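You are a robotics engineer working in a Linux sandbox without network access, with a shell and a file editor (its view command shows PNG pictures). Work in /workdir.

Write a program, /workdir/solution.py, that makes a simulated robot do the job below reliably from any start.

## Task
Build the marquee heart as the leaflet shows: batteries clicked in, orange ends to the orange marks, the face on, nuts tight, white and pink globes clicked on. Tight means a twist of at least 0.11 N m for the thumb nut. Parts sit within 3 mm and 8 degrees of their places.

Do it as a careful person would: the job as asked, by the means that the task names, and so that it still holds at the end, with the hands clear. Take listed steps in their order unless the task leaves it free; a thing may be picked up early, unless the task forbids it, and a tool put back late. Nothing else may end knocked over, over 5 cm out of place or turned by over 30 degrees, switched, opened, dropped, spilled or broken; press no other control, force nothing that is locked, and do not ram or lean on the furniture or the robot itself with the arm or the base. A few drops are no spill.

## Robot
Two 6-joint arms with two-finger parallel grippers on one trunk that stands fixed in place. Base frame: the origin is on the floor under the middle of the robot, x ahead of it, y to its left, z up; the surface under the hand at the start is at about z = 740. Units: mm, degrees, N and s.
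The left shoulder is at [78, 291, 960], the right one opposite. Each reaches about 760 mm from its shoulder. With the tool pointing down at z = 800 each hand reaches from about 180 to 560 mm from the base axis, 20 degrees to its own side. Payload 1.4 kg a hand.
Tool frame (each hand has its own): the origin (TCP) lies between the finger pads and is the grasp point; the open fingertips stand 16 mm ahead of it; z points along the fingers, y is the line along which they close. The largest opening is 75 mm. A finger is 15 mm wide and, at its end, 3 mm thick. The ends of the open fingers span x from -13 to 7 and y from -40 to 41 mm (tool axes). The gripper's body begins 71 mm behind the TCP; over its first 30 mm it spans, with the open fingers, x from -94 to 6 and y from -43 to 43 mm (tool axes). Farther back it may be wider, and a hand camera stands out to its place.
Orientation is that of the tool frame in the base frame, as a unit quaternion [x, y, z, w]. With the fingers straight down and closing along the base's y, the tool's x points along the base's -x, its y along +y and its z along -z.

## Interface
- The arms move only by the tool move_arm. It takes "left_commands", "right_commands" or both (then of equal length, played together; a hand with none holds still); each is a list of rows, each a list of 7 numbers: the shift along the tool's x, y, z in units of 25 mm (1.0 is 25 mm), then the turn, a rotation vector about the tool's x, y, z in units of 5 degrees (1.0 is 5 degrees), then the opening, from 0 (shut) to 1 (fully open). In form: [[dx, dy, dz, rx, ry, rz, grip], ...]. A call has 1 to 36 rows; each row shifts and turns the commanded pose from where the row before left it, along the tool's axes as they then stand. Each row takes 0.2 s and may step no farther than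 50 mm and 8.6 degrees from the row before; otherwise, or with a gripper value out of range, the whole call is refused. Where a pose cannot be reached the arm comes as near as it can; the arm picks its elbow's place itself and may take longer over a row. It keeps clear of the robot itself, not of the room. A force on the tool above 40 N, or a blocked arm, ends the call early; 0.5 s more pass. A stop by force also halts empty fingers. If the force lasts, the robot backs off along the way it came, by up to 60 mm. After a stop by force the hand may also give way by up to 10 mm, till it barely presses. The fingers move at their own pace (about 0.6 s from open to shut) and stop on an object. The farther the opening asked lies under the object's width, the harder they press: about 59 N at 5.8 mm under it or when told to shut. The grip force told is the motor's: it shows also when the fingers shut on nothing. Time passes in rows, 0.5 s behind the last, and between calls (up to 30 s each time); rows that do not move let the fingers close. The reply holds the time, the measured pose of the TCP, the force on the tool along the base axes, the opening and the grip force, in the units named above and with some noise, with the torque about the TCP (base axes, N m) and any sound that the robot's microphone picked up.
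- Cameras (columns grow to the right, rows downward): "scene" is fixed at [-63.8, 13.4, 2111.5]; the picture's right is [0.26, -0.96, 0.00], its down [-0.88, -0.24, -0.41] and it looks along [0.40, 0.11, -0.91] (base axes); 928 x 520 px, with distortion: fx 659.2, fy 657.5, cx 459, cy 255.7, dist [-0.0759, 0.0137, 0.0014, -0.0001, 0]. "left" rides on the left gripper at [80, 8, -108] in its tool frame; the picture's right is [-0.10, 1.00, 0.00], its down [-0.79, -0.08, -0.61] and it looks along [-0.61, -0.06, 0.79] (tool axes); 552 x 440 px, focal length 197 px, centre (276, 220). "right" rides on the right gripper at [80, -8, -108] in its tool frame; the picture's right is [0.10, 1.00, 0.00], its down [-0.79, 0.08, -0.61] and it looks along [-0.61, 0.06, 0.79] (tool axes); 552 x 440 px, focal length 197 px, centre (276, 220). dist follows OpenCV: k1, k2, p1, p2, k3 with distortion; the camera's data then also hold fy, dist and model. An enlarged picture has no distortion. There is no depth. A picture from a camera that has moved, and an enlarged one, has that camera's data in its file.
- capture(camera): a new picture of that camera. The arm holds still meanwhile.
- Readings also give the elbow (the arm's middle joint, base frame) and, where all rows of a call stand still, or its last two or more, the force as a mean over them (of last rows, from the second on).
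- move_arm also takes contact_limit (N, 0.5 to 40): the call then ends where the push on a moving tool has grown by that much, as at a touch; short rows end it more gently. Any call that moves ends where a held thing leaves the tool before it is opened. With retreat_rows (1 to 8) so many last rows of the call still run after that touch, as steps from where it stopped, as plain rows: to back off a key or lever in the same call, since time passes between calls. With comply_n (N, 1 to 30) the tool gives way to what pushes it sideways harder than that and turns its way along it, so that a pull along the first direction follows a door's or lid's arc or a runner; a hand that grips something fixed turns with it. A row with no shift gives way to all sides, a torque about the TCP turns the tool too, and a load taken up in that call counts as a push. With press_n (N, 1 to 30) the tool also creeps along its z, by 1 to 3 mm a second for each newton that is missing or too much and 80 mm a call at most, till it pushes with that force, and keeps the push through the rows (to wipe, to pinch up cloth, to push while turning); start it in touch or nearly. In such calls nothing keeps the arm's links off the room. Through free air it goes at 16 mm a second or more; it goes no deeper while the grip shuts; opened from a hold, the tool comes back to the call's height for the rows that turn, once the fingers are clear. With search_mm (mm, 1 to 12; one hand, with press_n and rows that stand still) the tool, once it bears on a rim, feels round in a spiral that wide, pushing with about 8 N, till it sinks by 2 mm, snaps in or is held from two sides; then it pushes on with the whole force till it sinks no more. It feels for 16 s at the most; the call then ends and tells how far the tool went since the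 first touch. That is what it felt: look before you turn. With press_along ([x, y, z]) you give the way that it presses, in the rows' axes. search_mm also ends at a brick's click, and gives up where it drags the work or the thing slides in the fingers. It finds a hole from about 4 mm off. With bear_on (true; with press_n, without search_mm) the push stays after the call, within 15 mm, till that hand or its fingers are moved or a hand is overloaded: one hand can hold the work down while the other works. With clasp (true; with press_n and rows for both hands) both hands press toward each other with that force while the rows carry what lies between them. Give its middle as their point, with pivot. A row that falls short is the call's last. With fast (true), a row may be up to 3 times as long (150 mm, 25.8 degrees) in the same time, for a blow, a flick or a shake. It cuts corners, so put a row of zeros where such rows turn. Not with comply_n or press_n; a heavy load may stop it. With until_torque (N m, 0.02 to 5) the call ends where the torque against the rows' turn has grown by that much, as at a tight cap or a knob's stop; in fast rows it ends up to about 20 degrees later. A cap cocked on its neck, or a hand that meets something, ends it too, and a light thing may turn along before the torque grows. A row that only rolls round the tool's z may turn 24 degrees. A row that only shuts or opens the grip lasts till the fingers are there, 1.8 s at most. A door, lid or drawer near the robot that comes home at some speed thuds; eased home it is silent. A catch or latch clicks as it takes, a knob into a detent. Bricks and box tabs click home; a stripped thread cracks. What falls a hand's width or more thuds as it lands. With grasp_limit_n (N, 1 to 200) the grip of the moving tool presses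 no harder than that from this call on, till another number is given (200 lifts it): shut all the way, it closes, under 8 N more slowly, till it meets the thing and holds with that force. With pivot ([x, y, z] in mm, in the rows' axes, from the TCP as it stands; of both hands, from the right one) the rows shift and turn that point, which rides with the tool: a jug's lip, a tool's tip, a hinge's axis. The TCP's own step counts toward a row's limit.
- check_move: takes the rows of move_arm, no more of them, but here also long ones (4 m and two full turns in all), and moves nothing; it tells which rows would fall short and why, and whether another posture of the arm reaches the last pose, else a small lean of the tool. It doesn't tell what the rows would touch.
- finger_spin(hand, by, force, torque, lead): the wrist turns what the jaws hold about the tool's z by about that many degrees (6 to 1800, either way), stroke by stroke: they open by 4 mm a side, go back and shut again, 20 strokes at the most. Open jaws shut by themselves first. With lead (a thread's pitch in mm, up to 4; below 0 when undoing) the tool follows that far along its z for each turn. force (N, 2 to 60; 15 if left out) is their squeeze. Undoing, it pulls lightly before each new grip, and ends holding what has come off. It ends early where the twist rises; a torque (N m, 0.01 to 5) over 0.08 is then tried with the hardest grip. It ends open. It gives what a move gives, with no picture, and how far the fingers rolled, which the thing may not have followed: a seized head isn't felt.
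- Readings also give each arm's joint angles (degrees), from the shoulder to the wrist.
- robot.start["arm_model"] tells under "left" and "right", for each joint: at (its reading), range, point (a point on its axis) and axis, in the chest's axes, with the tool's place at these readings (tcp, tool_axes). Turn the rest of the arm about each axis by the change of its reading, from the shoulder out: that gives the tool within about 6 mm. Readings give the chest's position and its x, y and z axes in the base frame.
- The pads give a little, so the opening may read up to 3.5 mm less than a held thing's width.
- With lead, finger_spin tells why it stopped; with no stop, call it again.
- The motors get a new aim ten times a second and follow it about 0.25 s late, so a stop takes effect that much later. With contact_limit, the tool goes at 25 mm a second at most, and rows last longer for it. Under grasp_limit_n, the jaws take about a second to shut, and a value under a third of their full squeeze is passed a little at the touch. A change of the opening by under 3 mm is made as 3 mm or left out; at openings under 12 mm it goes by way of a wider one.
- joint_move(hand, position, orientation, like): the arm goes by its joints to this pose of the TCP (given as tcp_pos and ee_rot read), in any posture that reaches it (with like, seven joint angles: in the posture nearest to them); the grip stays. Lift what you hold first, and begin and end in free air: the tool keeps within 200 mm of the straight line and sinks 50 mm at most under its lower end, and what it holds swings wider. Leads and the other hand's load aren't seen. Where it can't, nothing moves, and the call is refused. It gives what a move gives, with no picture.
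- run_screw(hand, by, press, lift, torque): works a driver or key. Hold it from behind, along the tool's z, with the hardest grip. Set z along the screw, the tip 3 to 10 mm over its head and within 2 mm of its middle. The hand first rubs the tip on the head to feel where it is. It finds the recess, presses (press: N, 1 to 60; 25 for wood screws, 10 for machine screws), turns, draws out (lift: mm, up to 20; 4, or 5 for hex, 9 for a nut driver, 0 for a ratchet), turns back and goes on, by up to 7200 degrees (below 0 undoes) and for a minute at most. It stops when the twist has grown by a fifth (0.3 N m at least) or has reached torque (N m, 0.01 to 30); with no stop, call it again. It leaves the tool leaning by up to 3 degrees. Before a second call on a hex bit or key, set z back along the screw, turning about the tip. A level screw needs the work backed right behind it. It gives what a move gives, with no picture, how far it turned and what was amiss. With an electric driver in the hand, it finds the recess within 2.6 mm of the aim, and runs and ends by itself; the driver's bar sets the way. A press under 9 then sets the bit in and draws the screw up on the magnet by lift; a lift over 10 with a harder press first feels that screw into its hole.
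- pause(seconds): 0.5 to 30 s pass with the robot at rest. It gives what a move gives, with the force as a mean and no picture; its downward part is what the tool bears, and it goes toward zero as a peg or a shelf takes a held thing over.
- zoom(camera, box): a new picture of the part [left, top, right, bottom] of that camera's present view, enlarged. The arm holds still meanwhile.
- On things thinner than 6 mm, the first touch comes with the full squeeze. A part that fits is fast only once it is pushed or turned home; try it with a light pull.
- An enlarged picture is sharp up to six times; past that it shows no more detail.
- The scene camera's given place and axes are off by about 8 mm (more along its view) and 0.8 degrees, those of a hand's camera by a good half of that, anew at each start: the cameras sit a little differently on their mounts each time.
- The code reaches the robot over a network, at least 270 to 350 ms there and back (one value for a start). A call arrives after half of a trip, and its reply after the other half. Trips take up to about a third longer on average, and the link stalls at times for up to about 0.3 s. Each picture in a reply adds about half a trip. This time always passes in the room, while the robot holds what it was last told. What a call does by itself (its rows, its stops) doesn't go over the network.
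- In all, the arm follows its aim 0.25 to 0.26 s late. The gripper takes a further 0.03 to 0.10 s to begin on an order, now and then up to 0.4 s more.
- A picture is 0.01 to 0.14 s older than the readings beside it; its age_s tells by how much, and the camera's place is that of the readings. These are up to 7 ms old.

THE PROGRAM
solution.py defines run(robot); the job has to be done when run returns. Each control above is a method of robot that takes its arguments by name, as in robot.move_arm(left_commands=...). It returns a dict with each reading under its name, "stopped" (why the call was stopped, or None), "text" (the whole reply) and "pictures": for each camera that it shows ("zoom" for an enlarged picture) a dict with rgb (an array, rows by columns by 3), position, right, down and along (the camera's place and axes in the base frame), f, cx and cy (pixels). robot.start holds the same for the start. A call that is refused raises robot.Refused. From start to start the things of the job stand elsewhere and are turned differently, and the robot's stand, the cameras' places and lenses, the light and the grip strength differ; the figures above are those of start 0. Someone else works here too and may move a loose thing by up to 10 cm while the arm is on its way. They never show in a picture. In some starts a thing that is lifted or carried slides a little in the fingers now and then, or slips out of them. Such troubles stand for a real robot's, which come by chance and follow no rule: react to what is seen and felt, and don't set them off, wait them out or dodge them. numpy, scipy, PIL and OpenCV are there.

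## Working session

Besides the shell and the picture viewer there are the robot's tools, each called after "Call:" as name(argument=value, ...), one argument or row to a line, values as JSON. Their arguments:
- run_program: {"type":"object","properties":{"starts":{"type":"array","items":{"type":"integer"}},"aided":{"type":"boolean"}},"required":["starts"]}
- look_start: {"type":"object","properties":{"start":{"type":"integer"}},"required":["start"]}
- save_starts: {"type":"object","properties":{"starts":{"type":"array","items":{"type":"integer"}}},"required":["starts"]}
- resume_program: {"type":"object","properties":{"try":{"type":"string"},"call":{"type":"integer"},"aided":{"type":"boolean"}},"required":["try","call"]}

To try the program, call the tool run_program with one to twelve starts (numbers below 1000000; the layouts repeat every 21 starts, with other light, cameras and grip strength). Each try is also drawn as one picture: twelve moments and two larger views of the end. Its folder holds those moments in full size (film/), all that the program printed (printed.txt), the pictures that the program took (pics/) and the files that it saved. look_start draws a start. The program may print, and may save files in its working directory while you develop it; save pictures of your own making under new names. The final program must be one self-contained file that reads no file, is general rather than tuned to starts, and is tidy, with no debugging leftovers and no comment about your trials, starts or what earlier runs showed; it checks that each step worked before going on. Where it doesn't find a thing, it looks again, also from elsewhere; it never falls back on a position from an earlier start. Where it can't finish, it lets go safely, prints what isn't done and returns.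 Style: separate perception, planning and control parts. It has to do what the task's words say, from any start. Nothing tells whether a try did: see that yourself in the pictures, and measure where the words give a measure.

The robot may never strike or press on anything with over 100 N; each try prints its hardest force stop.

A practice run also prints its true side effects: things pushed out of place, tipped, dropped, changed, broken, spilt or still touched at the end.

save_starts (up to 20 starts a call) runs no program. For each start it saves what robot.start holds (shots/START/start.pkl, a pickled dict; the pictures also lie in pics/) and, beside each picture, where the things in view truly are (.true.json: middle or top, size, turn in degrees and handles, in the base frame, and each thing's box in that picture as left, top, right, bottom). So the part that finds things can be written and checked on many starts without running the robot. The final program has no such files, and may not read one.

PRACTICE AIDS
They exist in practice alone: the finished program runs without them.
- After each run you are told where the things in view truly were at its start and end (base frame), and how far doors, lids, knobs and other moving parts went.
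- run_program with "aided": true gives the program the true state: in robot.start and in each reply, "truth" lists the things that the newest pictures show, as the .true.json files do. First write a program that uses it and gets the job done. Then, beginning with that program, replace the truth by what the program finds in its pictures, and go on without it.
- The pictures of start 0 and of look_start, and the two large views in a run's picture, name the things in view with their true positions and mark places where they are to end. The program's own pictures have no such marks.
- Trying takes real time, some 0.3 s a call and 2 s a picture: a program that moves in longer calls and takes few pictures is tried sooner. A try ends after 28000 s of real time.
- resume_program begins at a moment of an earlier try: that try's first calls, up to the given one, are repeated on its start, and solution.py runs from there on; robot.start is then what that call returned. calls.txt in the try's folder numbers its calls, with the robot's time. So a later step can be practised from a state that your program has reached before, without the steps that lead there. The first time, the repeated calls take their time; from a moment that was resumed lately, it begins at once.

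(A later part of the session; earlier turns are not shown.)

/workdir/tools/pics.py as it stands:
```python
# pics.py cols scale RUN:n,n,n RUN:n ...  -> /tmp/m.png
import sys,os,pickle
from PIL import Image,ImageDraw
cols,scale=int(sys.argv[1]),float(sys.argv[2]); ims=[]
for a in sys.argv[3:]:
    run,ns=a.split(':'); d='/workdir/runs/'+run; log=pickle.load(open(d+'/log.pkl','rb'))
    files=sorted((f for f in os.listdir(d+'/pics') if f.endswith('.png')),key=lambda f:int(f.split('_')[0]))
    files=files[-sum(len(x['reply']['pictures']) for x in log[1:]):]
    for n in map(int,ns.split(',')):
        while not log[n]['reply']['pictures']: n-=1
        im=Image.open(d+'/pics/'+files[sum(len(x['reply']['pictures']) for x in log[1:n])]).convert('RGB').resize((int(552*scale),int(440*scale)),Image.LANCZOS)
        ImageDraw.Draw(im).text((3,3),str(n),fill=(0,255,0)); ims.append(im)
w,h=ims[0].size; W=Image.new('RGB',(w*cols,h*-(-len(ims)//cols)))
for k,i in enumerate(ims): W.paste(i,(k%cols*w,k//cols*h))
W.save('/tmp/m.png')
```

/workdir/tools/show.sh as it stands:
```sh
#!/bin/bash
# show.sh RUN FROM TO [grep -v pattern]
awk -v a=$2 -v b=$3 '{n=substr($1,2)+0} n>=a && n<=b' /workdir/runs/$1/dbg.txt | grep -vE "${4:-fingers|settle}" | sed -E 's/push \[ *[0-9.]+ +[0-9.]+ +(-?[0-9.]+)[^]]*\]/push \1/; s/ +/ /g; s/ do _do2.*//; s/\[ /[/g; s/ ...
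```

Call:
run_program(
  starts=[315,318,321,322,326,319,330,331,333,334,335,332],
  aided=true,
)

```text
start 315: the program ran to its end; ended at 1846 s after 1048 calls; force stops 0; side effects: heart globe on the floor; picture: runs/023_start315/film.png
truly, at the start (base frame, mm): heart back box middle [556.0, 187.0, 758.0], turned 93.0 degrees; red heart face middle [477.0, 477.0, 749.0], turned 71.0 degrees; white globe middle [335.0, 189.0, 752.0], turned 165.0 degrees; pink globe middle [493.0, -180.0, 760.0], turned 10.0 degrees; white globe middle [470.0, 33.0, 752.0], turned 81.0 degrees; pink globe middle [401.0, -79.0, 760.0], turned 93.0 degrees; white globe middle [396.0, 126.0, 752.0], turned 163.0 degrees; pink globe middle [421.0, -294.0, 752.0], turned -86.0 degrees; white globe middle [330.0, -106.0, 752.0], turned -143.0 degrees; pink globe middle [362.0, -216.0, 752.0], turned -124.0 degrees; white globe middle [377.0, 256.0, 752.0], turned -19.0 degrees; pink globe middle [356.0, -269.0, 752.0], turned -180.0 degrees; white globe middle [742.0, -119.0, 752.0], turned -42.0 degrees; pink globe middle [500.0, -37.0, 759.0], turned -5.0 degrees; battery middle [386.0, 19.0, 755.0], turned 0.0 degrees; battery middle [386.0, -25.0, 755.0], turned 0.0 degrees
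truly, at the end (base frame, mm): heart back box middle [492.0, 204.0, 758.0], turned 27.0 degrees; red heart face middle [491.0, 204.0, 775.0], turned 27.0 degrees; pink globe middle [493.0, -180.0, 760.0], turned 10.0 degrees; white globe middle [466.0, 35.0, 751.0], turned 130.0 degrees; pink globe middle [398.0, -78.0, 760.0], turned -179.0 degrees; white globe middle [379.0, 104.0, 752.0], turned -125.0 degrees; pink globe middle [421.0, -294.0, 752.0], turned -86.0 degrees; white globe middle [330.0, -106.0, 752.0], turned -143.0 degrees; pink globe middle [361.0, -215.0, 752.0], turned -131.0 degrees; white globe middle [590.0, 304.0, 751.0], turned 105.0 degrees; pink globe middle [356.0, -269.0, 752.0], turned -180.0 degrees; white globe middle [384.0, -127.0, 760.0], turned 160.0 degrees; pink globe middle [500.0, -37.0, 759.0], turned -5.0 degrees; thumb nut middle [506.0, 177.0, 777.0], turned -146.0 degrees; thumb nut middle [322.0, 31.0, 747.0], turned 38.0 degrees; thumb nut middle [522.0, 259.0, 781.0], turned 60.0 degrees
nut 1: it isn't on its seat
nut 2: it isn't on its stud
nut 2: it doesn't find its seat
nut 2: it doesn't find its seat
nut 2: the box isn't where it was
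nut 2: it doesn't find its seat
nut 2: the box isn't where it was
Giving up: nut 2 didn't work in 6 attempts
Not done: nut 2, nut 3, white globe 1, white globe 2, white globe 3, white globe 4, white globe 5, white globe 6, pink globe 1, pink globe 2, pink globe 3, pink globe 4, pink globe 5, pink globe 6

start 318: the program ran to its end; ended at 2704 s after 1406 calls; force stops 0; side effects: none; picture: runs/023_start318/film.png
truly, at the start (base frame, mm): heart back box middle [465.0, 140.0, 758.0], turned -90.0 degrees; red heart face middle [515.0, 477.0, 749.0], turned -109.0 degrees; white globe middle [629.0, -310.0, 752.0], turned -36.0 degrees; pink globe middle [706.0, 39.0, 752.0], turned 19.0 degrees; white globe middle [361.0, -271.0, 752.0], turned -52.0 degrees; pink globe middle [477.0, -68.0, 759.0], turned 144.0 degrees; white globe middle [431.0, -77.0, 758.0], turned 48.0 degrees; pink globe middle [535.0, -175.0, 760.0], turned -69.0 degrees; white globe middle [693.0, -205.0, 752.0], turned -66.0 degrees; pink globe middle [634.0, -229.0, 752.0], turned -174.0 degrees; white globe middle [419.0, -248.0, 751.0], turned 18.0 degrees; pink globe middle [619.0, 187.0, 752.0], turned 38.0 degrees; white globe middle [460.0, -162.0, 760.0], turned 116.0 degrees; pink globe middle [331.0, 34.0, 752.0], turned -4.0 degrees; battery middle [386.0, 19.0, 755.0], turned 0.0 degrees; battery middle [386.0, -25.0, 755.0], turned 0.0 degrees
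truly, at the end (base frame, mm): heart back box middle [486.0, 115.0, 758.0], turned -86.0 degrees; red heart face middle [486.0, 116.0, 775.0], turned -86.0 degrees; white globe middle [549.0, 199.0, 786.0], turned 2.0 degrees; pink globe middle [729.0, 2.0, 752.0], turned 150.0 degrees; white globe middle [475.0, 175.0, 786.0], turned -144.0 degrees; pink globe middle [565.0, 84.0, 786.0], turned 55.0 degrees; white globe middle [414.0, 110.0, 786.0], turned -79.0 degrees; pink globe middle [560.0, 158.0, 786.0], turned 143.0 degrees; white globe middle [540.0, 119.0, 786.0], turned 169.0 degrees; pink globe middle [508.0, 205.0, 786.0], turned 134.0 degrees; white globe middle [561.0, 42.0, 786.0], turned 17.0 degrees; pink globe middle [521.0, 29.0, 786.0], turned 98.0 degrees; thumb nut middle [525.0, 66.0, 777.0], turned -90.0 degrees; thumb nut middle [455.0, 113.0, 777.0], turned -79.0 degrees; thumb nut middle [517.0, 170.0, 777.0], turned -17.0 degrees; small parts board middle [386.0, -80.0, 746.0], turned -90.0 degrees
bringing far parts near: it isn't in the fingers
bringing far parts near: no hand can get at it
nut 1: it isn't between the fingers
nut 1: it isn't between the fingers
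nut 3: stopped in row 2 (left hand): the held thing left the tool; the commanded pose is now the measured one
pink globe 6: no hand can get at it
pink globe 6: no hand can get at it
pink globe 6: no hand can get at it
pink globe 6: no hand can get at it
pink globe 6: no hand can get at it
pink globe 6: no hand can get at it
Giving up: pink globe 6 didn't work in 6 attempts
Not done: pink globe 6

start 321: the program ran to its end; ended at 2641 s after 1321 calls; force stops 0; side effects: none; picture: runs/023_start321/film.png
truly, at the start (base frame, mm): heart back box middle [340.0, 213.0, 758.0], turned -88.0 degrees; red heart face middle [456.0, 530.0, 749.0], turned -102.0 degrees; white globe middle [555.0, -70.0, 752.0], turned 178.0 degrees; pink globe middle [307.0, -216.0, 752.0], turned 172.0 degrees; white globe middle [541.0, 177.0, 752.0], turned 132.0 degrees; pink globe middle [405.0, -96.0, 760.0], turned -123.0 degrees; white globe middle [436.0, -94.0, 760.0], turned -163.0 degrees; pink globe middle [518.0, -218.0, 752.0], turned -167.0 degrees; white globe middle [487.0, 88.0, 752.0], turned -133.0 degrees; pink globe middle [245.0, -229.0, 752.0], turned -5.0 degrees; white globe middle [354.0, 1.0, 760.0], turned -98.0 degrees; pink globe middle [424.0, -179.0, 752.0], turned -29.0 degrees; white globe middle [546.0, -8.0, 752.0], turned 135.0 degrees; pink globe middle [468.0, -229.0, 752.0], turned -87.0 degrees; battery middle [286.0, 69.0, 755.0], turned 0.0 degrees; battery middle [286.0, 25.0, 755.0], turned 0.0 degrees
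truly, at the end (base frame, mm): heart back box middle [332.0, 220.0, 758.0], turned -87.0 degrees; red heart face middle [332.0, 220.0, 775.0], turned -87.0 degrees; white globe middle [323.0, 280.0, 786.0], turned -137.0 degrees; pink globe middle [410.0, 186.0, 786.0], turned -138.0 degrees; white globe middle [328.0, 159.0, 786.0], turned 25.0 degrees; pink globe middle [294.0, 188.0, 786.0], turned 123.0 degrees; white globe middle [398.0, 301.0, 786.0], turned 113.0 degrees; pink globe middle [291.0, 248.0, 786.0], turned 49.0 degrees; white globe middle [260.0, 217.0, 786.0], turned 18.0 degrees; pink globe middle [407.0, 260.0, 786.0], turned -63.0 degrees; white globe middle [405.0, 145.0, 786.0], turned 62.0 degrees; pink globe middle [364.0, 133.0, 786.0], turned -84.0 degrees; white globe middle [386.0, 222.0, 786.0], turned 99.0 degrees; pink globe middle [356.0, 309.0, 786.0], turned 174.0 degrees; thumb nut middle [365.0, 273.0, 777.0], turned -73.0 degrees; thumb nut middle [301.0, 219.0, 777.0], turned -78.0 degrees
nut 3: the fingers don't get round it
The heart is built.

start 322: the program ran to its end; ended at 2649 s after 1269 calls; force stops 0; side effects: none; picture: runs/023_start322/film.png
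truly, at the start (base frame, mm): heart back box middle [415.0, 90.0, 758.0], turned -90.0 degrees; red heart face middle [474.0, 373.0, 749.0], turned 175.0 degrees; white globe middle [513.0, -37.0, 751.0], turned 95.0 degrees; pink globe middle [624.0, -86.0, 752.0], turned 142.0 degrees; white globe middle [663.0, -269.0, 752.0], turned 26.0 degrees; pink globe middle [367.0, -216.0, 760.0], turned 105.0 degrees; white globe middle [535.0, -231.0, 760.0], turned 71.0 degrees; pink globe middle [477.0, -305.0, 751.0], turned 75.0 degrees; white globe middle [382.0, -167.0, 756.0], turned 9.0 degrees; pink globe middle [475.0, -345.0, 752.0], turned -95.0 degrees; white globe middle [646.0, 3.0, 752.0], turned 141.0 degrees; pink globe middle [639.0, -175.0, 752.0], turned -7.0 degrees; white globe middle [636.0, 71.0, 752.0], turned 162.0 degrees; pink globe middle [367.0, -313.0, 752.0], turned -25.0 degrees; battery middle [336.0, -31.0, 755.0], turned 0.0 degrees; battery middle [336.0, -75.0, 755.0], turned 0.0 degrees
truly, at the end (base frame, mm): heart back box middle [417.0, 99.0, 758.0], turned -87.0 degrees; red heart face middle [417.0, 100.0, 775.0], turned -87.0 degrees; white globe middle [345.0, 95.0, 786.0], turned -132.0 degrees; pink globe middle [376.0, 127.0, 786.0], turned 110.0 degrees; white globe middle [482.0, 181.0, 786.0], turned -24.0 degrees; pink globe middle [380.0, 66.0, 786.0], turned -116.0 degrees; white globe middle [407.0, 159.0, 786.0], turned -38.0 degrees; pink globe middle [496.0, 66.0, 786.0], turned 18.0 degrees; white globe middle [471.0, 102.0, 786.0], turned -100.0 degrees; pink globe middle [440.0, 188.0, 786.0], turned 120.0 degrees; white globe middle [491.0, 25.0, 786.0], turned 177.0 degrees; pink globe middle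 [451.0, 12.0, 786.0], turned 175.0 degrees; white globe middle [414.0, 38.0, 786.0], turned -160.0 degrees; pink globe middle [491.0, 140.0, 786.0], turned 95.0 degrees; battery middle [411.0, 98.0, 754.0], turned -86.0 degrees; battery middle [447.0, 101.0, 754.0], turned -86.0 degrees
nut 1: stopped in row 6 (left hand): the held thing left the tool; the commanded pose is now the measured one
nut 3: stopped in row 8 (left hand): the held thing left the tool; the commanded pose is now the measured one
The heart is built.

start 326: the program ran to its end; ended at 2835 s after 1380 calls; force stops 0; side effects: none; picture: runs/023_start326/film.png
truly, at the start (base frame, mm): heart back box middle [391.0, 27.0, 758.0], turned -88.0 degrees; red heart face middle [476.0, 320.0, 749.0], turned 78.0 degrees; white globe middle [538.0, -78.0, 752.0], turned -119.0 degrees; pink globe middle [433.0, -403.0, 752.0], turned 59.0 degrees; white globe middle [381.0, -334.0, 754.0], turned -146.0 degrees; pink globe middle [582.0, -439.0, 752.0], turned 37.0 degrees; white globe middle [658.0, -234.0, 752.0], turned -87.0 degrees; pink globe middle [489.0, -389.0, 752.0], turned -1.0 degrees; white globe middle [281.0, -381.0, 752.0], turned 136.0 degrees; pink globe middle [598.0, -221.0, 752.0], turned 63.0 degrees; white globe middle [603.0, 84.0, 752.0], turned 55.0 degrees; pink globe middle [456.0, -321.0, 760.0], turned 84.0 degrees; white globe middle [560.0, -5.0, 752.0], turned 180.0 degrees; pink globe middle [375.0, -415.0, 752.0], turned 39.0 degrees; battery middle [336.0, -131.0, 755.0], turned 0.0 degrees; battery middle [336.0, -175.0, 755.0], turned 0.0 degrees
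truly, at the end (base frame, mm): heart back box middle [385.0, 68.0, 758.0], turned -79.0 degrees; red heart face middle [386.0, 68.0, 775.0], turned -78.0 degrees; white globe middle [367.0, 127.0, 786.0], turned 51.0 degrees; pink globe middle [453.0, 120.0, 786.0], turned -47.0 degrees; white globe middle [469.0, 5.0, 786.0], turned 142.0 degrees; pink globe middle [341.0, 90.0, 786.0], turned -54.0 degrees; white globe middle [438.0, 79.0, 786.0], turned 109.0 degrees; pink globe middle [467.0, 47.0, 786.0], turned 113.0 degrees; white globe middle [438.0, 159.0, 786.0], turned 38.0 degrees; pink globe middle [353.0, 31.0, 786.0], turned 78.0 degrees; white globe middle [391.0, 7.0, 786.0], turned 53.0 degrees; pink globe middle [430.0, -13.0, 786.0], turned -118.0 degrees; white globe middle [315.0, 54.0, 786.0], turned 32.0 degrees; pink globe middle [396.0, 160.0, 786.0], turned 159.0 degrees; thumb nut middle [430.0, 24.0, 777.0], turned -96.0 degrees; thumb nut middle [355.0, 62.0, 777.0], turned -90.0 degrees
nut 1: the fingers don't get round it
nut 3: the fingers don't get round it
The heart is built.

start 319: the program ran to its end; ended at 2609 s after 1247 calls; force stops 0; side effects: none; picture: runs/023_start319/film.png
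truly, at the start (base frame, mm): heart back box middle [468.0, 185.0, 758.0], turned 96.0 degrees; red heart face middle [386.0, 503.0, 749.0], turned -51.0 degrees; white globe middle [265.0, -120.0, 760.0], turned -95.0 degrees; pink globe middle [370.0, 23.0, 752.0], turned 179.0 degrees; white globe middle [318.0, 183.0, 752.0], turned -73.0 degrees; pink globe middle [550.0, -155.0, 752.0], turned -20.0 degrees; white globe middle [254.0, -194.0, 760.0], turned 79.0 degrees; pink globe middle [514.0, -244.0, 752.0], turned 38.0 degrees; white globe middle [261.0, 137.0, 752.0], turned -118.0 degrees; pink globe middle [333.0, -98.0, 759.0], turned -177.0 degrees; white globe middle [329.0, -184.0, 756.0], turned 43.0 degrees; pink globe middle [402.0, -129.0, 760.0], turned -154.0 degrees; white globe middle [575.0, -3.0, 752.0], turned -51.0 degrees; pink globe middle [256.0, -290.0, 752.0], turned -71.0 degrees; battery middle [286.0, 19.0, 755.0], turned 0.0 degrees; battery middle [286.0, -25.0, 755.0], turned 0.0 degrees
truly, at the end (base frame, mm): heart back box middle [472.0, 186.0, 758.0], turned 92.0 degrees; red heart face middle [473.0, 186.0, 775.0], turned 91.0 degrees; white globe middle [419.0, 184.0, 786.0], turned -50.0 degrees; pink globe middle [511.0, 217.0, 786.0], turned -158.0 degrees; white globe middle [545.0, 188.0, 786.0], turned 111.0 degrees; pink globe middle [397.0, 147.0, 786.0], turned -26.0 degrees; white globe middle [481.0, 125.0, 786.0], turned 41.0 degrees; pink globe middle [447.0, 97.0, 786.0], turned 179.0 degrees; white globe middle [401.0, 262.0, 786.0], turned 171.0 degrees; pink globe middle [442.0, 273.0, 786.0], turned -164.0 degrees; white globe middle [405.0, 105.0, 786.0], turned -123.0 degrees; pink globe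 middle [395.0, 221.0, 786.0], turned -18.0 degrees; white globe middle [478.0, 247.0, 786.0], turned 168.0 degrees; pink globe middle [513.0, 156.0, 786.0], turned 156.0 degrees; thumb nut middle [503.0, 187.0, 777.0], turned -1.0 degrees; thumb nut middle [439.0, 133.0, 777.0], turned -176.0 degrees
The heart is built.

start 330: the program ran to its end; ended at 2395 s after 1129 calls; force stops 0; side effects: none; picture: runs/023_start330/film.png
truly, at the start (base frame, mm): heart back box middle [368.0, 107.0, 758.0], turned -91.0 degrees; red heart face middle [430.0, 435.0, 749.0], turned 34.0 degrees; white globe middle [395.0, -242.0, 760.0], turned 71.0 degrees; pink globe middle [228.0, 26.0, 752.0], turned -76.0 degrees; white globe middle [330.0, -180.0, 756.0], turned -50.0 degrees; pink globe middle [538.0, -65.0, 752.0], turned 95.0 degrees; white globe middle [329.0, -226.0, 756.0], turned -15.0 degrees; pink globe middle [568.0, 126.0, 752.0], turned 156.0 degrees; white globe middle [489.0, -329.0, 752.0], turned -86.0 degrees; pink globe middle [271.0, -325.0, 752.0], turned -61.0 degrees; white globe middle [530.0, -185.0, 752.0], turned 17.0 degrees; pink globe middle [277.0, -230.0, 760.0], turned -77.0 degrees; white globe middle [586.0, -149.0, 752.0], turned 7.0 degrees; pink globe middle [584.0, -220.0, 752.0], turned 147.0 degrees; battery middle [286.0, -31.0, 755.0], turned 0.0 degrees; battery middle [286.0, -75.0, 755.0], turned 0.0 degrees
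truly, at the end (base frame, mm): heart back box middle [369.0, 108.0, 758.0], turned -97.0 degrees; red heart face middle [369.0, 108.0, 775.0], turned -97.0 degrees; white globe middle [447.0, 178.0, 786.0], turned -132.0 degrees; pink globe middle [326.0, 83.0, 786.0], turned 64.0 degrees; white globe middle [297.0, 117.0, 786.0], turned -79.0 degrees; pink globe middle [440.0, 62.0, 786.0], turned -131.0 degrees; white globe middle [355.0, 48.0, 786.0], turned -146.0 degrees; pink globe middle [386.0, 17.0, 786.0], turned 95.0 degrees; white globe middle [370.0, 169.0, 786.0], turned -179.0 degrees; pink globe middle [334.0, 143.0, 786.0], turned -94.0 degrees; white globe middle [428.0, 22.0, 786.0], turned -82.0 degrees; pink globe middle [450.0, 135.0, 786.0], turned -81.0 degrees; white globe middle [423.0, 102.0, 786.0], turned -124.0 degrees; pink globe middle [408.0, 192.0, 786.0], turned -156.0 degrees; thumb nut middle [338.0, 112.0, 777.0], turned -102.0 degrees; thumb nut middle [410.0, 155.0, 777.0], turned 150.0 degrees
The heart is built.

start 331: the program ran to its end; ended at 2384 s after 1151 calls; force stops 0; side effects: none; picture: runs/023_start331/film.png
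truly, at the start (base frame, mm): heart back box middle [360.0, 118.0, 758.0], turned -88.0 degrees; red heart face middle [442.0, 508.0, 749.0], turned 163.0 degrees; white globe middle [454.0, -31.0, 754.0], turned 158.0 degrees; pink globe middle [425.0, -337.0, 752.0], turned 13.0 degrees; white globe middle [346.0, -229.0, 760.0], turned -120.0 degrees; pink globe middle [345.0, -331.0, 752.0], turned -4.0 degrees; white globe middle [284.0, -111.0, 760.0], turned -19.0 degrees; pink globe middle [477.0, -246.0, 760.0], turned 120.0 degrees; white globe middle [545.0, -141.0, 752.0], turned 176.0 degrees; pink globe middle [478.0, -298.0, 752.0], turned -162.0 degrees; white globe middle [224.0, -197.0, 752.0], turned 92.0 degrees; pink globe middle [459.0, -158.0, 760.0], turned -135.0 degrees; white globe middle [512.0, 26.0, 752.0], turned -157.0 degrees; pink globe middle [457.0, -68.0, 760.0], turned -177.0 degrees; battery middle [286.0, -31.0, 755.0], turned 0.0 degrees; battery middle [286.0, -75.0, 755.0], turned 0.0 degrees
truly, at the end (base frame, mm): heart back box middle [350.0, 119.0, 758.0], turned -84.0 degrees; red heart face middle [350.0, 119.0, 775.0], turned -84.0 degrees; white globe middle [278.0, 112.0, 786.0], turned 11.0 degrees; pink globe middle [370.0, 209.0, 786.0], turned -113.0 degrees; white globe middle [338.0, 179.0, 786.0], turned -37.0 degrees; pink globe middle [423.0, 163.0, 786.0], turned -104.0 degrees; white globe middle [427.0, 48.0, 786.0], turned -166.0 degrees; pink globe middle [308.0, 145.0, 786.0], turned -31.0 degrees; white globe middle [404.0, 124.0, 786.0], turned -88.0 degrees; pink globe middle [430.0, 90.0, 786.0], turned -104.0 degrees; white globe middle [411.0, 204.0, 786.0], turned 158.0 degrees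; pink globe middle [387.0, 34.0, 786.0], turned -95.0 degrees; white globe middle [350.0, 58.0, 786.0], turned 152.0 degrees; pink globe middle [314.0, 85.0, 786.0], turned -135.0 degrees; thumb nut middle [319.0, 116.0, 777.0], turned 132.0 degrees; thumb nut middle [390.0, 71.0, 777.0], turned -51.0 degrees
The heart is built.

start 333: the program ran to its end; ended at 6585 s after 3790 calls; force stops 0; side effects: none; picture: runs/023_start333/film.png
truly, at the start (base frame, mm): heart back box middle [415.0, 90.0, 758.0], turned -90.0 degrees; red heart face middle [449.0, 427.0, 749.0], turned -90.0 degrees; white globe middle [370.0, 274.0, 752.0], turned -88.0 degrees; pink globe middle [349.0, -131.0, 760.0], turned -91.0 degrees; white globe middle [519.0, -317.0, 752.0], turned 140.0 degrees; pink globe middle [452.0, -300.0, 752.0], turned -70.0 degrees; white globe middle [558.0, -17.0, 752.0], turned -174.0 degrees; pink globe middle [624.0, -160.0, 752.0], turned -55.0 degrees; white globe middle [571.0, 193.0, 752.0], turned -173.0 degrees; pink globe middle [387.0, -206.0, 758.0], turned 79.0 degrees; white globe middle [659.0, -211.0, 752.0], turned 1.0 degrees; pink globe middle [581.0, 78.0, 752.0], turned 154.0 degrees; white globe middle [584.0, -98.0, 752.0], turned 147.0 degrees; pink globe middle [482.0, -214.0, 760.0], turned -30.0 degrees; battery middle [346.0, -24.0, 755.0], turned -1.0 degrees; battery middle [345.0, -68.0, 755.0], turned -1.0 degrees
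truly, at the end (base frame, mm): heart back box middle [450.0, 56.0, 758.0], turned -83.0 degrees; red heart face middle [450.0, 57.0, 775.0], turned -83.0 degrees; white globe middle [451.0, -5.0, 786.0], turned 48.0 degrees; pink globe middle [345.0, -80.0, 762.0], turned -73.0 degrees; white globe middle [504.0, 63.0, 786.0], turned -162.0 degrees; pink globe middle [452.0, -300.0, 752.0], turned -70.0 degrees; white globe middle [566.0, -31.0, 751.0], turned -63.0 degrees; pink globe middle [624.0, -160.0, 752.0], turned -55.0 degrees; white globe middle [378.0, 47.0, 786.0], turned -162.0 degrees; pink globe middle [387.0, -206.0, 758.0], turned 78.0 degrees; white globe middle [528.0, -13.0, 786.0], turned 136.0 degrees; pink globe middle [581.0, 78.0, 752.0], turned 154.0 degrees; white globe middle [509.0, 142.0, 786.0], turned -124.0 degrees; pink globe middle [484.0, -212.0, 760.0], turned 58.0 degrees; thumb nut middle [419.0, 52.0, 777.0], turned 59.0 degrees; thumb nut middle [479.0, 112.0, 777.0], turned 133.0 degrees
nut 3: the fingers don't get round it
nut 3: stopped in row 4 (left hand): the held thing left the tool; the commanded pose is now the measured one
nut 3: stopped in row 6 (left hand): the held thing left the tool; the commanded pose is now the measured one
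white globe 6: no hand can get at it
white globe 6: no hand can get at it
white globe 6: it can't be brought into a hold that suits its seat
white globe 6: it can't be brought into a hold that suits its seat
white globe 6: no hand can get at it
white globe 6: no hand can get at it
Giving up: white globe 6 didn't work in 6 attempts
Not done: white globe 6, pink globe 1, pink globe 2, pink globe 3, pink globe 4, pink globe 5, pink globe 6

start 334: the program ran to its end; ended at 2612 s after 1231 calls; force stops 0; side effects: none; picture: runs/023_start334/film.png
truly, at the start (base frame, mm): heart back box middle [431.0, 168.0, 758.0], turned -82.0 degrees; red heart face middle [523.0, 504.0, 749.0], turned 138.0 degrees; white globe middle [561.0, -9.0, 752.0], turned -81.0 degrees; pink globe middle [480.0, -267.0, 752.0], turned -69.0 degrees; white globe middle [429.0, -248.0, 752.0], turned -88.0 degrees; pink globe middle [343.0, -171.0, 760.0], turned 109.0 degrees; white globe middle [616.0, -31.0, 752.0], turned 110.0 degrees; pink globe middle [284.0, -85.0, 751.0], turned 142.0 degrees; white globe middle [356.0, -250.0, 752.0], turned 33.0 degrees; pink globe middle [600.0, -140.0, 751.0], turned 125.0 degrees; white globe middle [637.0, -100.0, 752.0], turned 121.0 degrees; pink globe middle [631.0, 132.0, 752.0], turned 67.0 degrees; white globe middle [456.0, -66.0, 760.0], turned -91.0 degrees; pink globe middle [461.0, -110.0, 760.0], turned -34.0 degrees; battery middle [336.0, 19.0, 755.0], turned 0.0 degrees; battery middle [336.0, -25.0, 755.0], turned 0.0 degrees
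truly, at the end (base frame, mm): heart back box middle [423.0, 179.0, 758.0], turned -79.0 degrees; red heart face middle [423.0, 179.0, 775.0], turned -80.0 degrees; white globe middle [352.0, 165.0, 786.0], turned 15.0 degrees; pink globe middle [379.0, 201.0, 786.0], turned 147.0 degrees; white globe middle [477.0, 268.0, 786.0], turned -29.0 degrees; pink globe middle [491.0, 229.0, 786.0], turned 80.0 degrees; white globe middle [505.0, 114.0, 786.0], turned 45.0 degrees; pink globe middle [505.0, 156.0, 786.0], turned 30.0 degrees; white globe middle [405.0, 237.0, 786.0], turned -9.0 degrees; pink globe middle [435.0, 270.0, 786.0], turned -72.0 degrees; white globe middle [476.0, 188.0, 786.0], turned 107.0 degrees; pink globe middle [390.0, 141.0, 786.0], turned 110.0 degrees; white globe middle [428.0, 117.0, 786.0], turned -68.0 degrees; pink globe middle [467.0, 97.0, 786.0], turned -114.0 degrees; thumb nut middle [393.0, 173.0, 777.0], turned -14.0 degrees; thumb nut middle [448.0, 236.0, 777.0], turned 89.0 degrees
nut 2: stopped in row 8 (left hand): the held thing left the tool; the commanded pose is now the measured one
nut 3: stopped in row 5 (left hand): the held thing left the tool; the commanded pose is now the measured one
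The heart is built.

start 335: the program ran to its end; ended at 2657 s after 1336 calls; force stops 0; side effects: none; picture: runs/023_start335/film.png
truly, at the start (base frame, mm): heart back box middle [365.0, 140.0, 758.0], turned -90.0 degrees; red heart face middle [374.0, 466.0, 749.0], turned -85.0 degrees; white globe middle [230.0, 19.0, 752.0], turned -60.0 degrees; pink globe middle [581.0, -62.0, 752.0], turned -113.0 degrees; white globe middle [227.0, -176.0, 752.0], turned 54.0 degrees; pink globe middle [591.0, -119.0, 752.0], turned 38.0 degrees; white globe middle [380.0, -100.0, 760.0], turned 93.0 degrees; pink globe middle [584.0, 218.0, 752.0], turned -30.0 degrees; white globe middle [428.0, -171.0, 760.0], turned -63.0 degrees; pink globe middle [334.0, -305.0, 752.0], turned -125.0 degrees; white globe middle [556.0, 162.0, 752.0], turned 54.0 degrees; pink globe middle [482.0, -49.0, 760.0], turned 135.0 degrees; white globe middle [366.0, -247.0, 752.0], turned -73.0 degrees; pink globe middle [550.0, -180.0, 752.0], turned 53.0 degrees; battery middle [286.0, 19.0, 755.0], turned 0.0 degrees; battery middle [286.0, -25.0, 755.0], turned 0.0 degrees
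truly, at the end (base frame, mm): heart back box middle [363.0, 144.0, 758.0], turned -90.0 degrees; red heart face middle [363.0, 144.0, 775.0], turned -91.0 degrees; white globe middle [291.0, 145.0, 786.0], turned 59.0 degrees; pink globe middle [440.0, 107.0, 786.0], turned -151.0 degrees; white globe middle [433.0, 222.0, 786.0], turned -2.0 degrees; pink globe middle [440.0, 181.0, 786.0], turned -112.0 degrees; white globe middle [432.0, 65.0, 786.0], turned -144.0 degrees; pink globe middle [391.0, 56.0, 786.0], turned 152.0 degrees; white globe middle [417.0, 144.0, 786.0], turned -145.0 degrees; pink globe middle [324.0, 175.0, 786.0], turned -126.0 degrees; white globe middle [356.0, 83.0, 786.0], turned 160.0 degrees; pink globe middle [324.0, 114.0, 786.0], turned -73.0 degrees; white globe middle [357.0, 205.0, 786.0], turned -152.0 degrees; pink globe middle [392.0, 232.0, 786.0], turned -123.0 degrees; thumb nut middle [332.0, 144.0, 777.0], turned -168.0 degrees; thumb nut middle [399.0, 196.0, 777.0], turned 160.0 degrees
battery 2: it doesn't click in
battery 2: it doesn't click in
The heart is built.

start 332: the program ran to its end; ended at 2483 s after 1174 calls; force stops 0; side effects: none; picture: runs/023_start332/film.png
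truly, at the start (base frame, mm): heart back box middle [527.0, 134.0, 758.0], turned 90.0 degrees; red heart face middle [556.0, 446.0, 749.0], turned -141.0 degrees; white globe middle [468.0, -83.0, 764.0], turned -88.0 degrees; pink globe middle [460.0, -247.0, 760.0], turned 69.0 degrees; white globe middle [448.0, -344.0, 752.0], turned 13.0 degrees; pink globe middle [481.0, -123.0, 760.0], turned -8.0 degrees; white globe middle [713.0, -181.0, 752.0], turned -10.0 degrees; pink globe middle [535.0, -339.0, 752.0], turned 11.0 degrees; white globe middle [658.0, -269.0, 752.0], turned 18.0 degrees; pink globe middle [615.0, -149.0, 752.0], turned 23.0 degrees; white globe middle [433.0, -146.0, 751.0], turned -35.0 degrees; pink globe middle [383.0, 114.0, 752.0], turned 155.0 degrees; white globe middle [649.0, -200.0, 752.0], turned -168.0 degrees; pink globe middle [382.0, -315.0, 752.0], turned -25.0 degrees; battery middle [386.0, -31.0, 755.0], turned 0.0 degrees; battery middle [386.0, -75.0, 755.0], turned 0.0 degrees
truly, at the end (base frame, mm): heart back box middle [532.0, 140.0, 758.0], turned 83.0 degrees; red heart face middle [532.0, 140.0, 775.0], turned 83.0 degrees; white globe middle [603.0, 132.0, 786.0], turned -62.0 degrees; pink globe middle [451.0, 112.0, 786.0], turned -159.0 degrees; white globe middle [531.0, 79.0, 786.0], turned 159.0 degrees; pink globe middle [514.0, 231.0, 786.0], turned -49.0 degrees; white globe middle [478.0, 146.0, 786.0], turned 164.0 degrees; pink globe middle [493.0, 56.0, 786.0], turned 154.0 degrees; white globe middle [454.0, 70.0, 786.0], turned 174.0 degrees; pink globe middle [460.0, 185.0, 786.0], turned -50.0 degrees; white globe middle [545.0, 200.0, 786.0], turned -101.0 degrees; pink globe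 middle [574.0, 166.0, 786.0], turned -80.0 degrees; white globe middle [472.0, 226.0, 786.0], turned 138.0 degrees; pink globe middle [567.0, 105.0, 786.0], turned -140.0 degrees; thumb nut middle [491.0, 92.0, 777.0], turned -58.0 degrees; thumb nut middle [562.0, 136.0, 777.0], turned -11.0 degrees
nut 2: it isn't between the fingers
nut 2: stopped in row 7 (left hand): the held thing left the tool; the commanded pose is now the measured one
nut 3: stopped in row 6 (left hand): the held thing left the tool; the commanded pose is now the measured one
The heart is built.
```

```bash
cd /workdir
for r in 315 318 321 322 326 332 333 334 335; do echo "== $r"; grep -E "FAILED|=====.*nut" runs/023_start$r/dbg.txt | sed -E 's/ do _do2.*//; s/; the commanded pose is now the measured one//' | cut -c1-150 | head -14; done
```

```text
== 315
[166] ===== nut 1 call 166 t 336.6
[203] FAILED it isn't on its seat < take_back inspect screw_nut_on persist
[484] ===== nut 2 call 484 t 915.0
[520] FAILED it isn't on its stud < take_back screw_nut_on persist
[738] FAILED it doesn't find its seat < offer screw_nut_on persist
[803] FAILED it doesn't find its seat < offer screw_nut_on persist
[865] FAILED the box isn't where it was < measure_box offer screw_nut_on persist
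[976] FAILED it doesn't find its seat < offer screw_nut_on persist
[1035] FAILED the box isn't where it was < measure_box offer screw_nut_on persist
[1035] FAILED nut 2 didn't work in 6 attempts < persist
== 318
[88] FAILED it isn't in the fingers < take bring_near persist prepare build run run <module> _run_code _run_module_as_main
[95] FAILED no hand can get at it < hover bring_near persist prepare build run run <module> _run_code _run_module_as_main
[162] ===== nut 1 call 162 t 329.9
[291] FAILED it isn't between the fingers < tighten screw_nut_on persist
[304] FAILED it isn't between the fingers < tighten screw_nut_on persist
[342] ===== nut 2 call 342 t 700.2
[477] ===== nut 3 call 477 t 998.3
[597] FAILED stopped in row 2 (left hand): the held thing left the tool < command set_fingers tighten screw_nut_on persist
[1205] FAILED no hand can get at it < hover fetch click_in persist
[1245] FAILED no hand can get at it < hover fetch click_in persist
[1285] FAILED no hand can get at it < hover fetch click_in persist
[1325] FAILED no hand can get at it < hover fetch click_in persist
[1365] FAILED no hand can get at it < hover fetch click_in persist
[1405] FAILED no hand can get at it < hover fetch click_in persist
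== 321
[155] ===== nut 1 call 155 t 319.3
[287] ===== nut 2 call 287 t 602.8
[420] ===== nut 3 call 420 t 891.5
[431] FAILED the fingers don't get round it < take fetch screw_nut_on persist
== 322
[151] ===== nut 1 call 151 t 309.2
[234] FAILED stopped in row 6 (left hand): the held thing left the tool < command push twist tighten screw_nut_on persist
[302] ===== nut 2 call 302 t 627.5
[436] ===== nut 3 call 436 t 930.1
[554] FAILED stopped in row 8 (left hand): the held thing left the tool < command push twist tighten screw_nut_on persist
== 326
[173] ===== nut 1 call 173 t 347.6
[183] FAILED the fingers don't get round it < take fetch screw_nut_on persist
[330] ===== nut 2 call 330 t 682.4
[473] ===== nut 3 call 473 t 997.8
[482] FAILED the fingers don't get round it < take fetch screw_nut_on persist
== 332
[150] ===== nut 1 call 150 t 313.4
[281] ===== nut 2 call 281 t 586.6
[418] FAILED it isn't between the fingers < tighten screw_nut_on persist
[432] FAILED stopped in row 7 (left hand): the held thing left the tool < command push twist tighten screw_nut_on persist
[458] ===== nut 3 call 458 t 957.2
[592] FAILED stopped in row 6 (left hand): the held thing left the tool < command push twist tighten screw_nut_on persist
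== 333
[146] ===== nut 1 call 146 t 307.8
[280] ===== nut 2 call 280 t 591.6
[421] ===== nut 3 call 421 t 899.3
[451] FAILED the fingers don't get round it < take fetch screw_nut_on persist
[463] FAILED stopped in row 4 (left hand): the held thing left the tool < command follow _follow2 go offer screw_nut_on persist
[663] FAILED stopped in row 6 (left hand): the held thing left the tool < command push twist tighten screw_nut_on persist
[1648] FAILED no hand can get at it < hover fetch click_in persist
[1772] FAILED no hand can get at it < hover fetch click_in persist
[2501] FAILED it can't be brought into a hold that suits its seat < fetch click_in persist
[3235] FAILED it can't be brought into a hold that suits its seat < fetch click_in persist
[3237] FAILED no hand can get at it < hover fetch click_in persist
[3789] FAILED no hand can get at it < hover fetch click_in persist
[3789] FAILED white globe 6 didn't work in 6 attempts < persist
== 334
[158] ===== nut 1 call 158 t 332.1
[298] ===== nut 2 call 298 t 637.0
[415] FAILED stopped in row 8 (left hand): the held thing left the tool < command push twist tighten screw_nut_on persist
[449] ===== nut 3 call 449 t 964.1
[595] FAILED stopped in row 5 (left hand): the held thing left the tool < command push twist tighten screw_nut_on persist
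== 335
[132] FAILED it doesn't click in < click_in persist
[176] FAILED it doesn't click in < click_in persist
[266] ===== nut 1 call 266 t 484.3
[406] ===== nut 2 call 406 t 779.5
[541] ===== nut 3 call 541 t 1060.0
```

```bash
cd /workdir && cat tools/drift.py; python tools/drift.py 023_start315 023_start318 023_start326 023_start333 023_start322 023_start334 | cut -c1-900
```

```text
# drift.py RUN...: when the box (and loose globes) truly moved
import pickle,sys,re,numpy as np
for run in sys.argv[1:]:
    L=pickle.load(open(f'/workdir/runs/{run}/log.pkl','rb'))
    steps=[(int(m[1]),m[0]) for m in re.findall(r'===== (.*) call (\d+)',open(f'/workdir/runs/{run}/dbg.txt').read())]
    last=None; per={}; jumps=[]
    for n,e in enumerate(L):
        for t in e['reply'].get('truth') or []:
            if 'back' in t['name']:
                c=np.array([*t['centre'][:2],t['yaw']])
                if last is not None:
                    k=([s for m,s in steps if m<n] or ['stock'])[-1]; k=k[0]+k[-1]; per[k]=per.get(k,0)+c-last
                    if np.hypot(*(c-last)[:2])>5: jumps.append(f'{n}:{(c-last).astype(int)}')
                last=c
    print(run,*[f'{k}{v.astype(int)}' for k,v in per.items() if abs(v).max()>2],'| jumps',*jumps)
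023_start315 n1[0 5 2] n2[-65  11 -68] | jumps 860:[-8  6  1] 862:[-107   74 -156] 863:[ 82  30 -65] 868:[-55 -98 144] 869:[23 -3  9] 1030:[-4  9  1] 1032:[  29  111 -179] 1033:[ 61 -36 323] 1037:[-11   0   0] 1038:[-119  -66 -175] 1039:[ 45 -10  32]
023_start318 n1[  7 -10   3] n2[ 12 -10   2] n3[ 2 -4 -1] | jumps
023_start326 n1[-7  5 -3] n2[ 8 12  4] n3[-7 23  8] | jumps
023_start333 n1[ 2 -6  1] n2[ 29 -14  11] n3[  4 -15  -5] | jumps
023_start322 n1[ 1 -3  1] n2[1 3 0] n3[0 9 2] | jumps
023_start334 n2[-2  7  0] n3[-7  3  4] | jumps 415:[-1  5  1]
```

```bash
cd /workdir && W=170 tools/show.sh 023_start315 166 330 'fingers|settle|offset|push|measure' | head -70
```

```text
[166] inspect [-0.7 0. 0.5 -0.1 -0.3 0.1] true [557.0, 187.0, 775.0] tilt 0 yaw 93.0
[166] ===== nut 1 call 166 t 336.6
[166] plan nut R pick [689.8 -61. 758.6] ax [.66 .25 -.71] place [434.8 74.8 757.3] ax [0.5 0.5 -.71] rest az 1
[169] refresh nut True [695.6 -57.3 750.7] ax [.01 .01 1.] q1.00 1 
[169] plan nut R pick [688.8 -60. 758.2] ax [.65 .26 -.71] place [434.8 74.8 757.3] ax [0.5 0.5 -.71] rest az 1
[171] refresh nut True [695. -59.3 751.7] ax [.01 .01 1.] q.94 2 
[176] hold [-0.6 -0.8 9.7] ax [-0.7 -.01 -.71] q.98 n58 
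[178] hold [-0.5 -0.8 9.4] ax [-0.7 -.01 -.71] q1.00 n62 
[183] refresh nut True [443.1 82.7 752.5] ax [.01 .01 1.] q.95 1 
[183] plan nut L pick [440.2 80.1 762.2] ax [.28 .25 -.93] place [598.6 192.5 790.4] ax [.12 -.36 -.92] last
[184] plan nut L pick [440.2 80.1 762.2] ax [.28 .25 -.93] place [598.6 192.5 790.4] ax [.12 -.36 -.92] last
[186] refresh nut True [441.9 83.3 752.2] ax [-0. 0. 1.] q.91 2 
[192] hold [-2.8 1.3 13.1] ax [.39 -.03 -.92] q.87 n142 
[195] hold [-2.9 1.2 13.2] ax [.39 -.03 -.92] q.87 n142 
[203] FAILED it isn't on its seat < take_back inspect screw_nut_on persist
[203] PRINT nut 1: it isn't on its seat
[203] plan nut L pick [600.9 183.5 789.8] ax [.33 .37 -.87] place [602.8 192.4 789.8] ax [.16 -.47 -.87] last
[205] refresh nut False [604.5 187.4 780.7] ax [0. 0. 1.] q.91 0 
[248] SEARCH nut (array([604.45, 187.4 , 780.7]), 2) [[608.0, 204.0, 780.0], [594.0, -294.0, 751.0], [333.0, 22.0, 751.0]]
[248] plan nut L pick [606.7 204.9 791.5] ax [.19 -.32 -.93] place [434.5 329. 762.2] ax [.19 -.32 -.93] rest az 0
[251] refresh nut True [605.6 203.2 779.9] ax [.96 .27 .02] q.80 1 
[251] plan nut L pick [604.2 203.3 791.7] ax [.18 -.25 -.95] place [434.6 328.1 762.4] ax [.18 -.25 -.95] rest az 0
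[253] refresh nut True [606.4 203. 779.9] ax [.97 .25 .03] q.82 2 
[260] hold [-2.3 -1.5 12.1] ax [-.03 -1. .04] q1.00 n45 
[262] hold [-2.3 -1.5 12.1] ax [-.02 -1. .03] q1.00 n45 
[267] refresh nut True [436.3 328.5 749.] ax [.97 .25 .02] q.98 1 
[267] plan nut L pick [439.2 329.2 759.1] ax [-.27 -.07 -.96] place [429.6 322.6 756.3] ax [.61 .51 -.61] rest az 1
[267] plan nut L pick [439.2 329.2 759.1] ax [-.27 -.07 -.96] place [429.6 322.6 756.3] ax [.61 .51 -.61] rest az 1
[269] refresh nut True [436.9 329. 749.8] ax [.97 .25 .01] q.98 2 
[274] hold [1.6 1.2 10.6] ax [-.96 .01 -.28] q.98 n61 
[276] hold [1.7 1.3 10.5] ax [-.96 .01 -.29] q.98 n60 
[281] refresh nut True [433.7 324.8 749.9] ax [.01 .01 1.] q.99 1 
[281] plan nut L pick [431.6 329.6 758.9] ax [0.2 -.46 -.86] place [602.8 192.4 789.8] ax [.16 -.47 -.87] last
[281] plan nut L pick [431.6 329.6 758.9] ax [0.2 -.46 -.86] place [602.8 192.4 789.8] ax [.16 -.47 -.87] last
[283] refresh nut True [433.1 323.2 749.9] ax [.01 0. 1.] q1.00 2 
[288] hold [-2. 1.2 15.2] ax [.49 .02 -.87] q1.00 n144 
[290] hold [-2.2 1.1 15.2] ax [.49 .02 -.87] q1.00 n144 
[298] inspect [0.1 -0.1 3.1 -0.3 -0.2 -0.4] 
```

```bash
cd /workdir && W=170 tools/show.sh 023_start315 484 525 'settle' | head -70
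```

```text
[484] inspect [-0.1 0.1 0.2 0.1 0.1 1.1] 
[484] ===== nut 2 call 484 t 915.0
[484] plan nut R pick [592.9 -291.8 760.7] ax [0.1 -.24 -.97] place [445.1 77.5 760.] ax [-.11 .23 -.97] rest az 1
[487] refresh nut True [593.2 -293.2 751.] ax [.01 0. 1.] q.97 1 
[487] plan nut R pick [588. -293.3 760.1] ax [.49 .01 -.87] place [440.3 76.3 759.] ax [.35 .35 -.87] rest az 1
[489] refresh nut True [592.2 -293.7 752.8] ax [.01 0. 1.] q.96 2 
[492] fingers 0 -> 19.8 22.0
[494] hold [0.8 -0.9 10.8] ax [-.51 -.02 -.86] q.91 n126 
[496] hold [0.8 -0.9 10.6] ax [-.51 -.02 -.86] q1.00 n127 
[499] fingers 31.0 -> 31.0 0.0
[501] refresh nut True [444.2 79.8 752.1] ax [.01 .01 1.] q.97 1 
[501] plan nut L pick [443.6 78.7 762.6] ax [.06 0.1 -.99] place [532. 244.1 791.1] ax [.03 -.13 -.99] last
[502] plan nut L pick [443.6 78.7 762.6] ax [.06 0.1 -.99] place [532. 244.1 791.1] ax [.03 -.13 -.99] last
[504] refresh nut True [443. 78.5 752.8] ax [-0. 0. 1.] q.98 2 
[507] fingers 0 -> 19.8 21.8
[509] hold [-2. 1.2 12.] ax [.11 0. -.99] q1.00 n134 
[512] hold [-2.1 1.2 12.2] ax [.12 0. -.99] q1.00 n131 
[513] measure heart [-3.07 -1.57 -2. -.37 -.07 -0.1] q.93 n214
[514] offset [-1.2 0.3 10.4]
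[515] offset [0.7 0.3 5.]
[516] push -3. off [-0. 0.4 -0.3] F [-2.2 0.4 3.9] M [.01 -.05 0.] w 19.8
[516] offset [0.1 0.4 4.7]
[517] fingers 27.96 -> 27.7 0.1
[519] measure heart [.46 -1.29 -1.62 -.33 -.13 -.11] q.86 n226
[520] inspect [4.4 0.7 3.8 -0.4 -8.4 -1.6] 
[520] FAILED it isn't on its stud < take_back screw_nut_on persist
[520] PRINT nut 2: it isn't on its stud
[520] plan nut L pick [529.3 238.8 791.1] ax [.06 .12 -.99] place [529.3 238.8 791.1] ax [.06 .12 -.99] last
[522] refresh nut True [527.4 248.4 779.8] ax [-.97 -.23 -0.] q.57 1 
[522] plan nut L pick [526.1 248.1 790.2] ax [.13 .03 -.99] place [434.8 332.7 760.9] ax [.11 -.07 -.99] rest az 0
[524] refresh nut True [531.2 248.4 780.6] ax [.01 -.01 -1.] q.50 2 
[524] plan nut L pick [522.7 248.4 786.8] ax [.81 0. -.58] place [438.4 333.4 760.6] ax [-.22 -.13 -.97] rest az 0
```

```bash
cd /workdir && W=170 tools/show.sh 023_start315 190 204 'settle'; python tools/pics.py 3 0.9 023_start315:195,196,202,203,512,513,519,520,522
```

```text
[190] fingers 0 -> 20.2 21.4
[192] hold [-2.8 1.3 13.1] ax [.39 -.03 -.92] q.87 n142 
[195] hold [-2.9 1.2 13.2] ax [.39 -.03 -.92] q.87 n142 
[196] measure heart [4.13 -.69 -1.39 -.14 -.11 -0.] q.98 n232
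[197] offset [-0.7 0.4 10.5]
[198] offset [0.9 -0.1 4.5]
[199] push -3. off [0.8 -0. -0.1] F [-3.5 0.8 2.1] M [-.03 -.06 .02] w 19.8
[199] offset [0.8 -0. 4.4]
[200] fingers 27.96 -> 28.1 0.0
[202] measure heart [.46 -.57 -.87 -.24 -0.2 -.06] q.98 n249
[203] FAILED it isn't on its seat < take_back inspect screw_nut_on persist
[203] PRINT nut 1: it isn't on its seat
[203] plan nut L pick [600.9 183.5 789.8] ax [.33 .37 -.87] place [602.8 192.4 789.8] ax [.16 -.47 -.87] last
```

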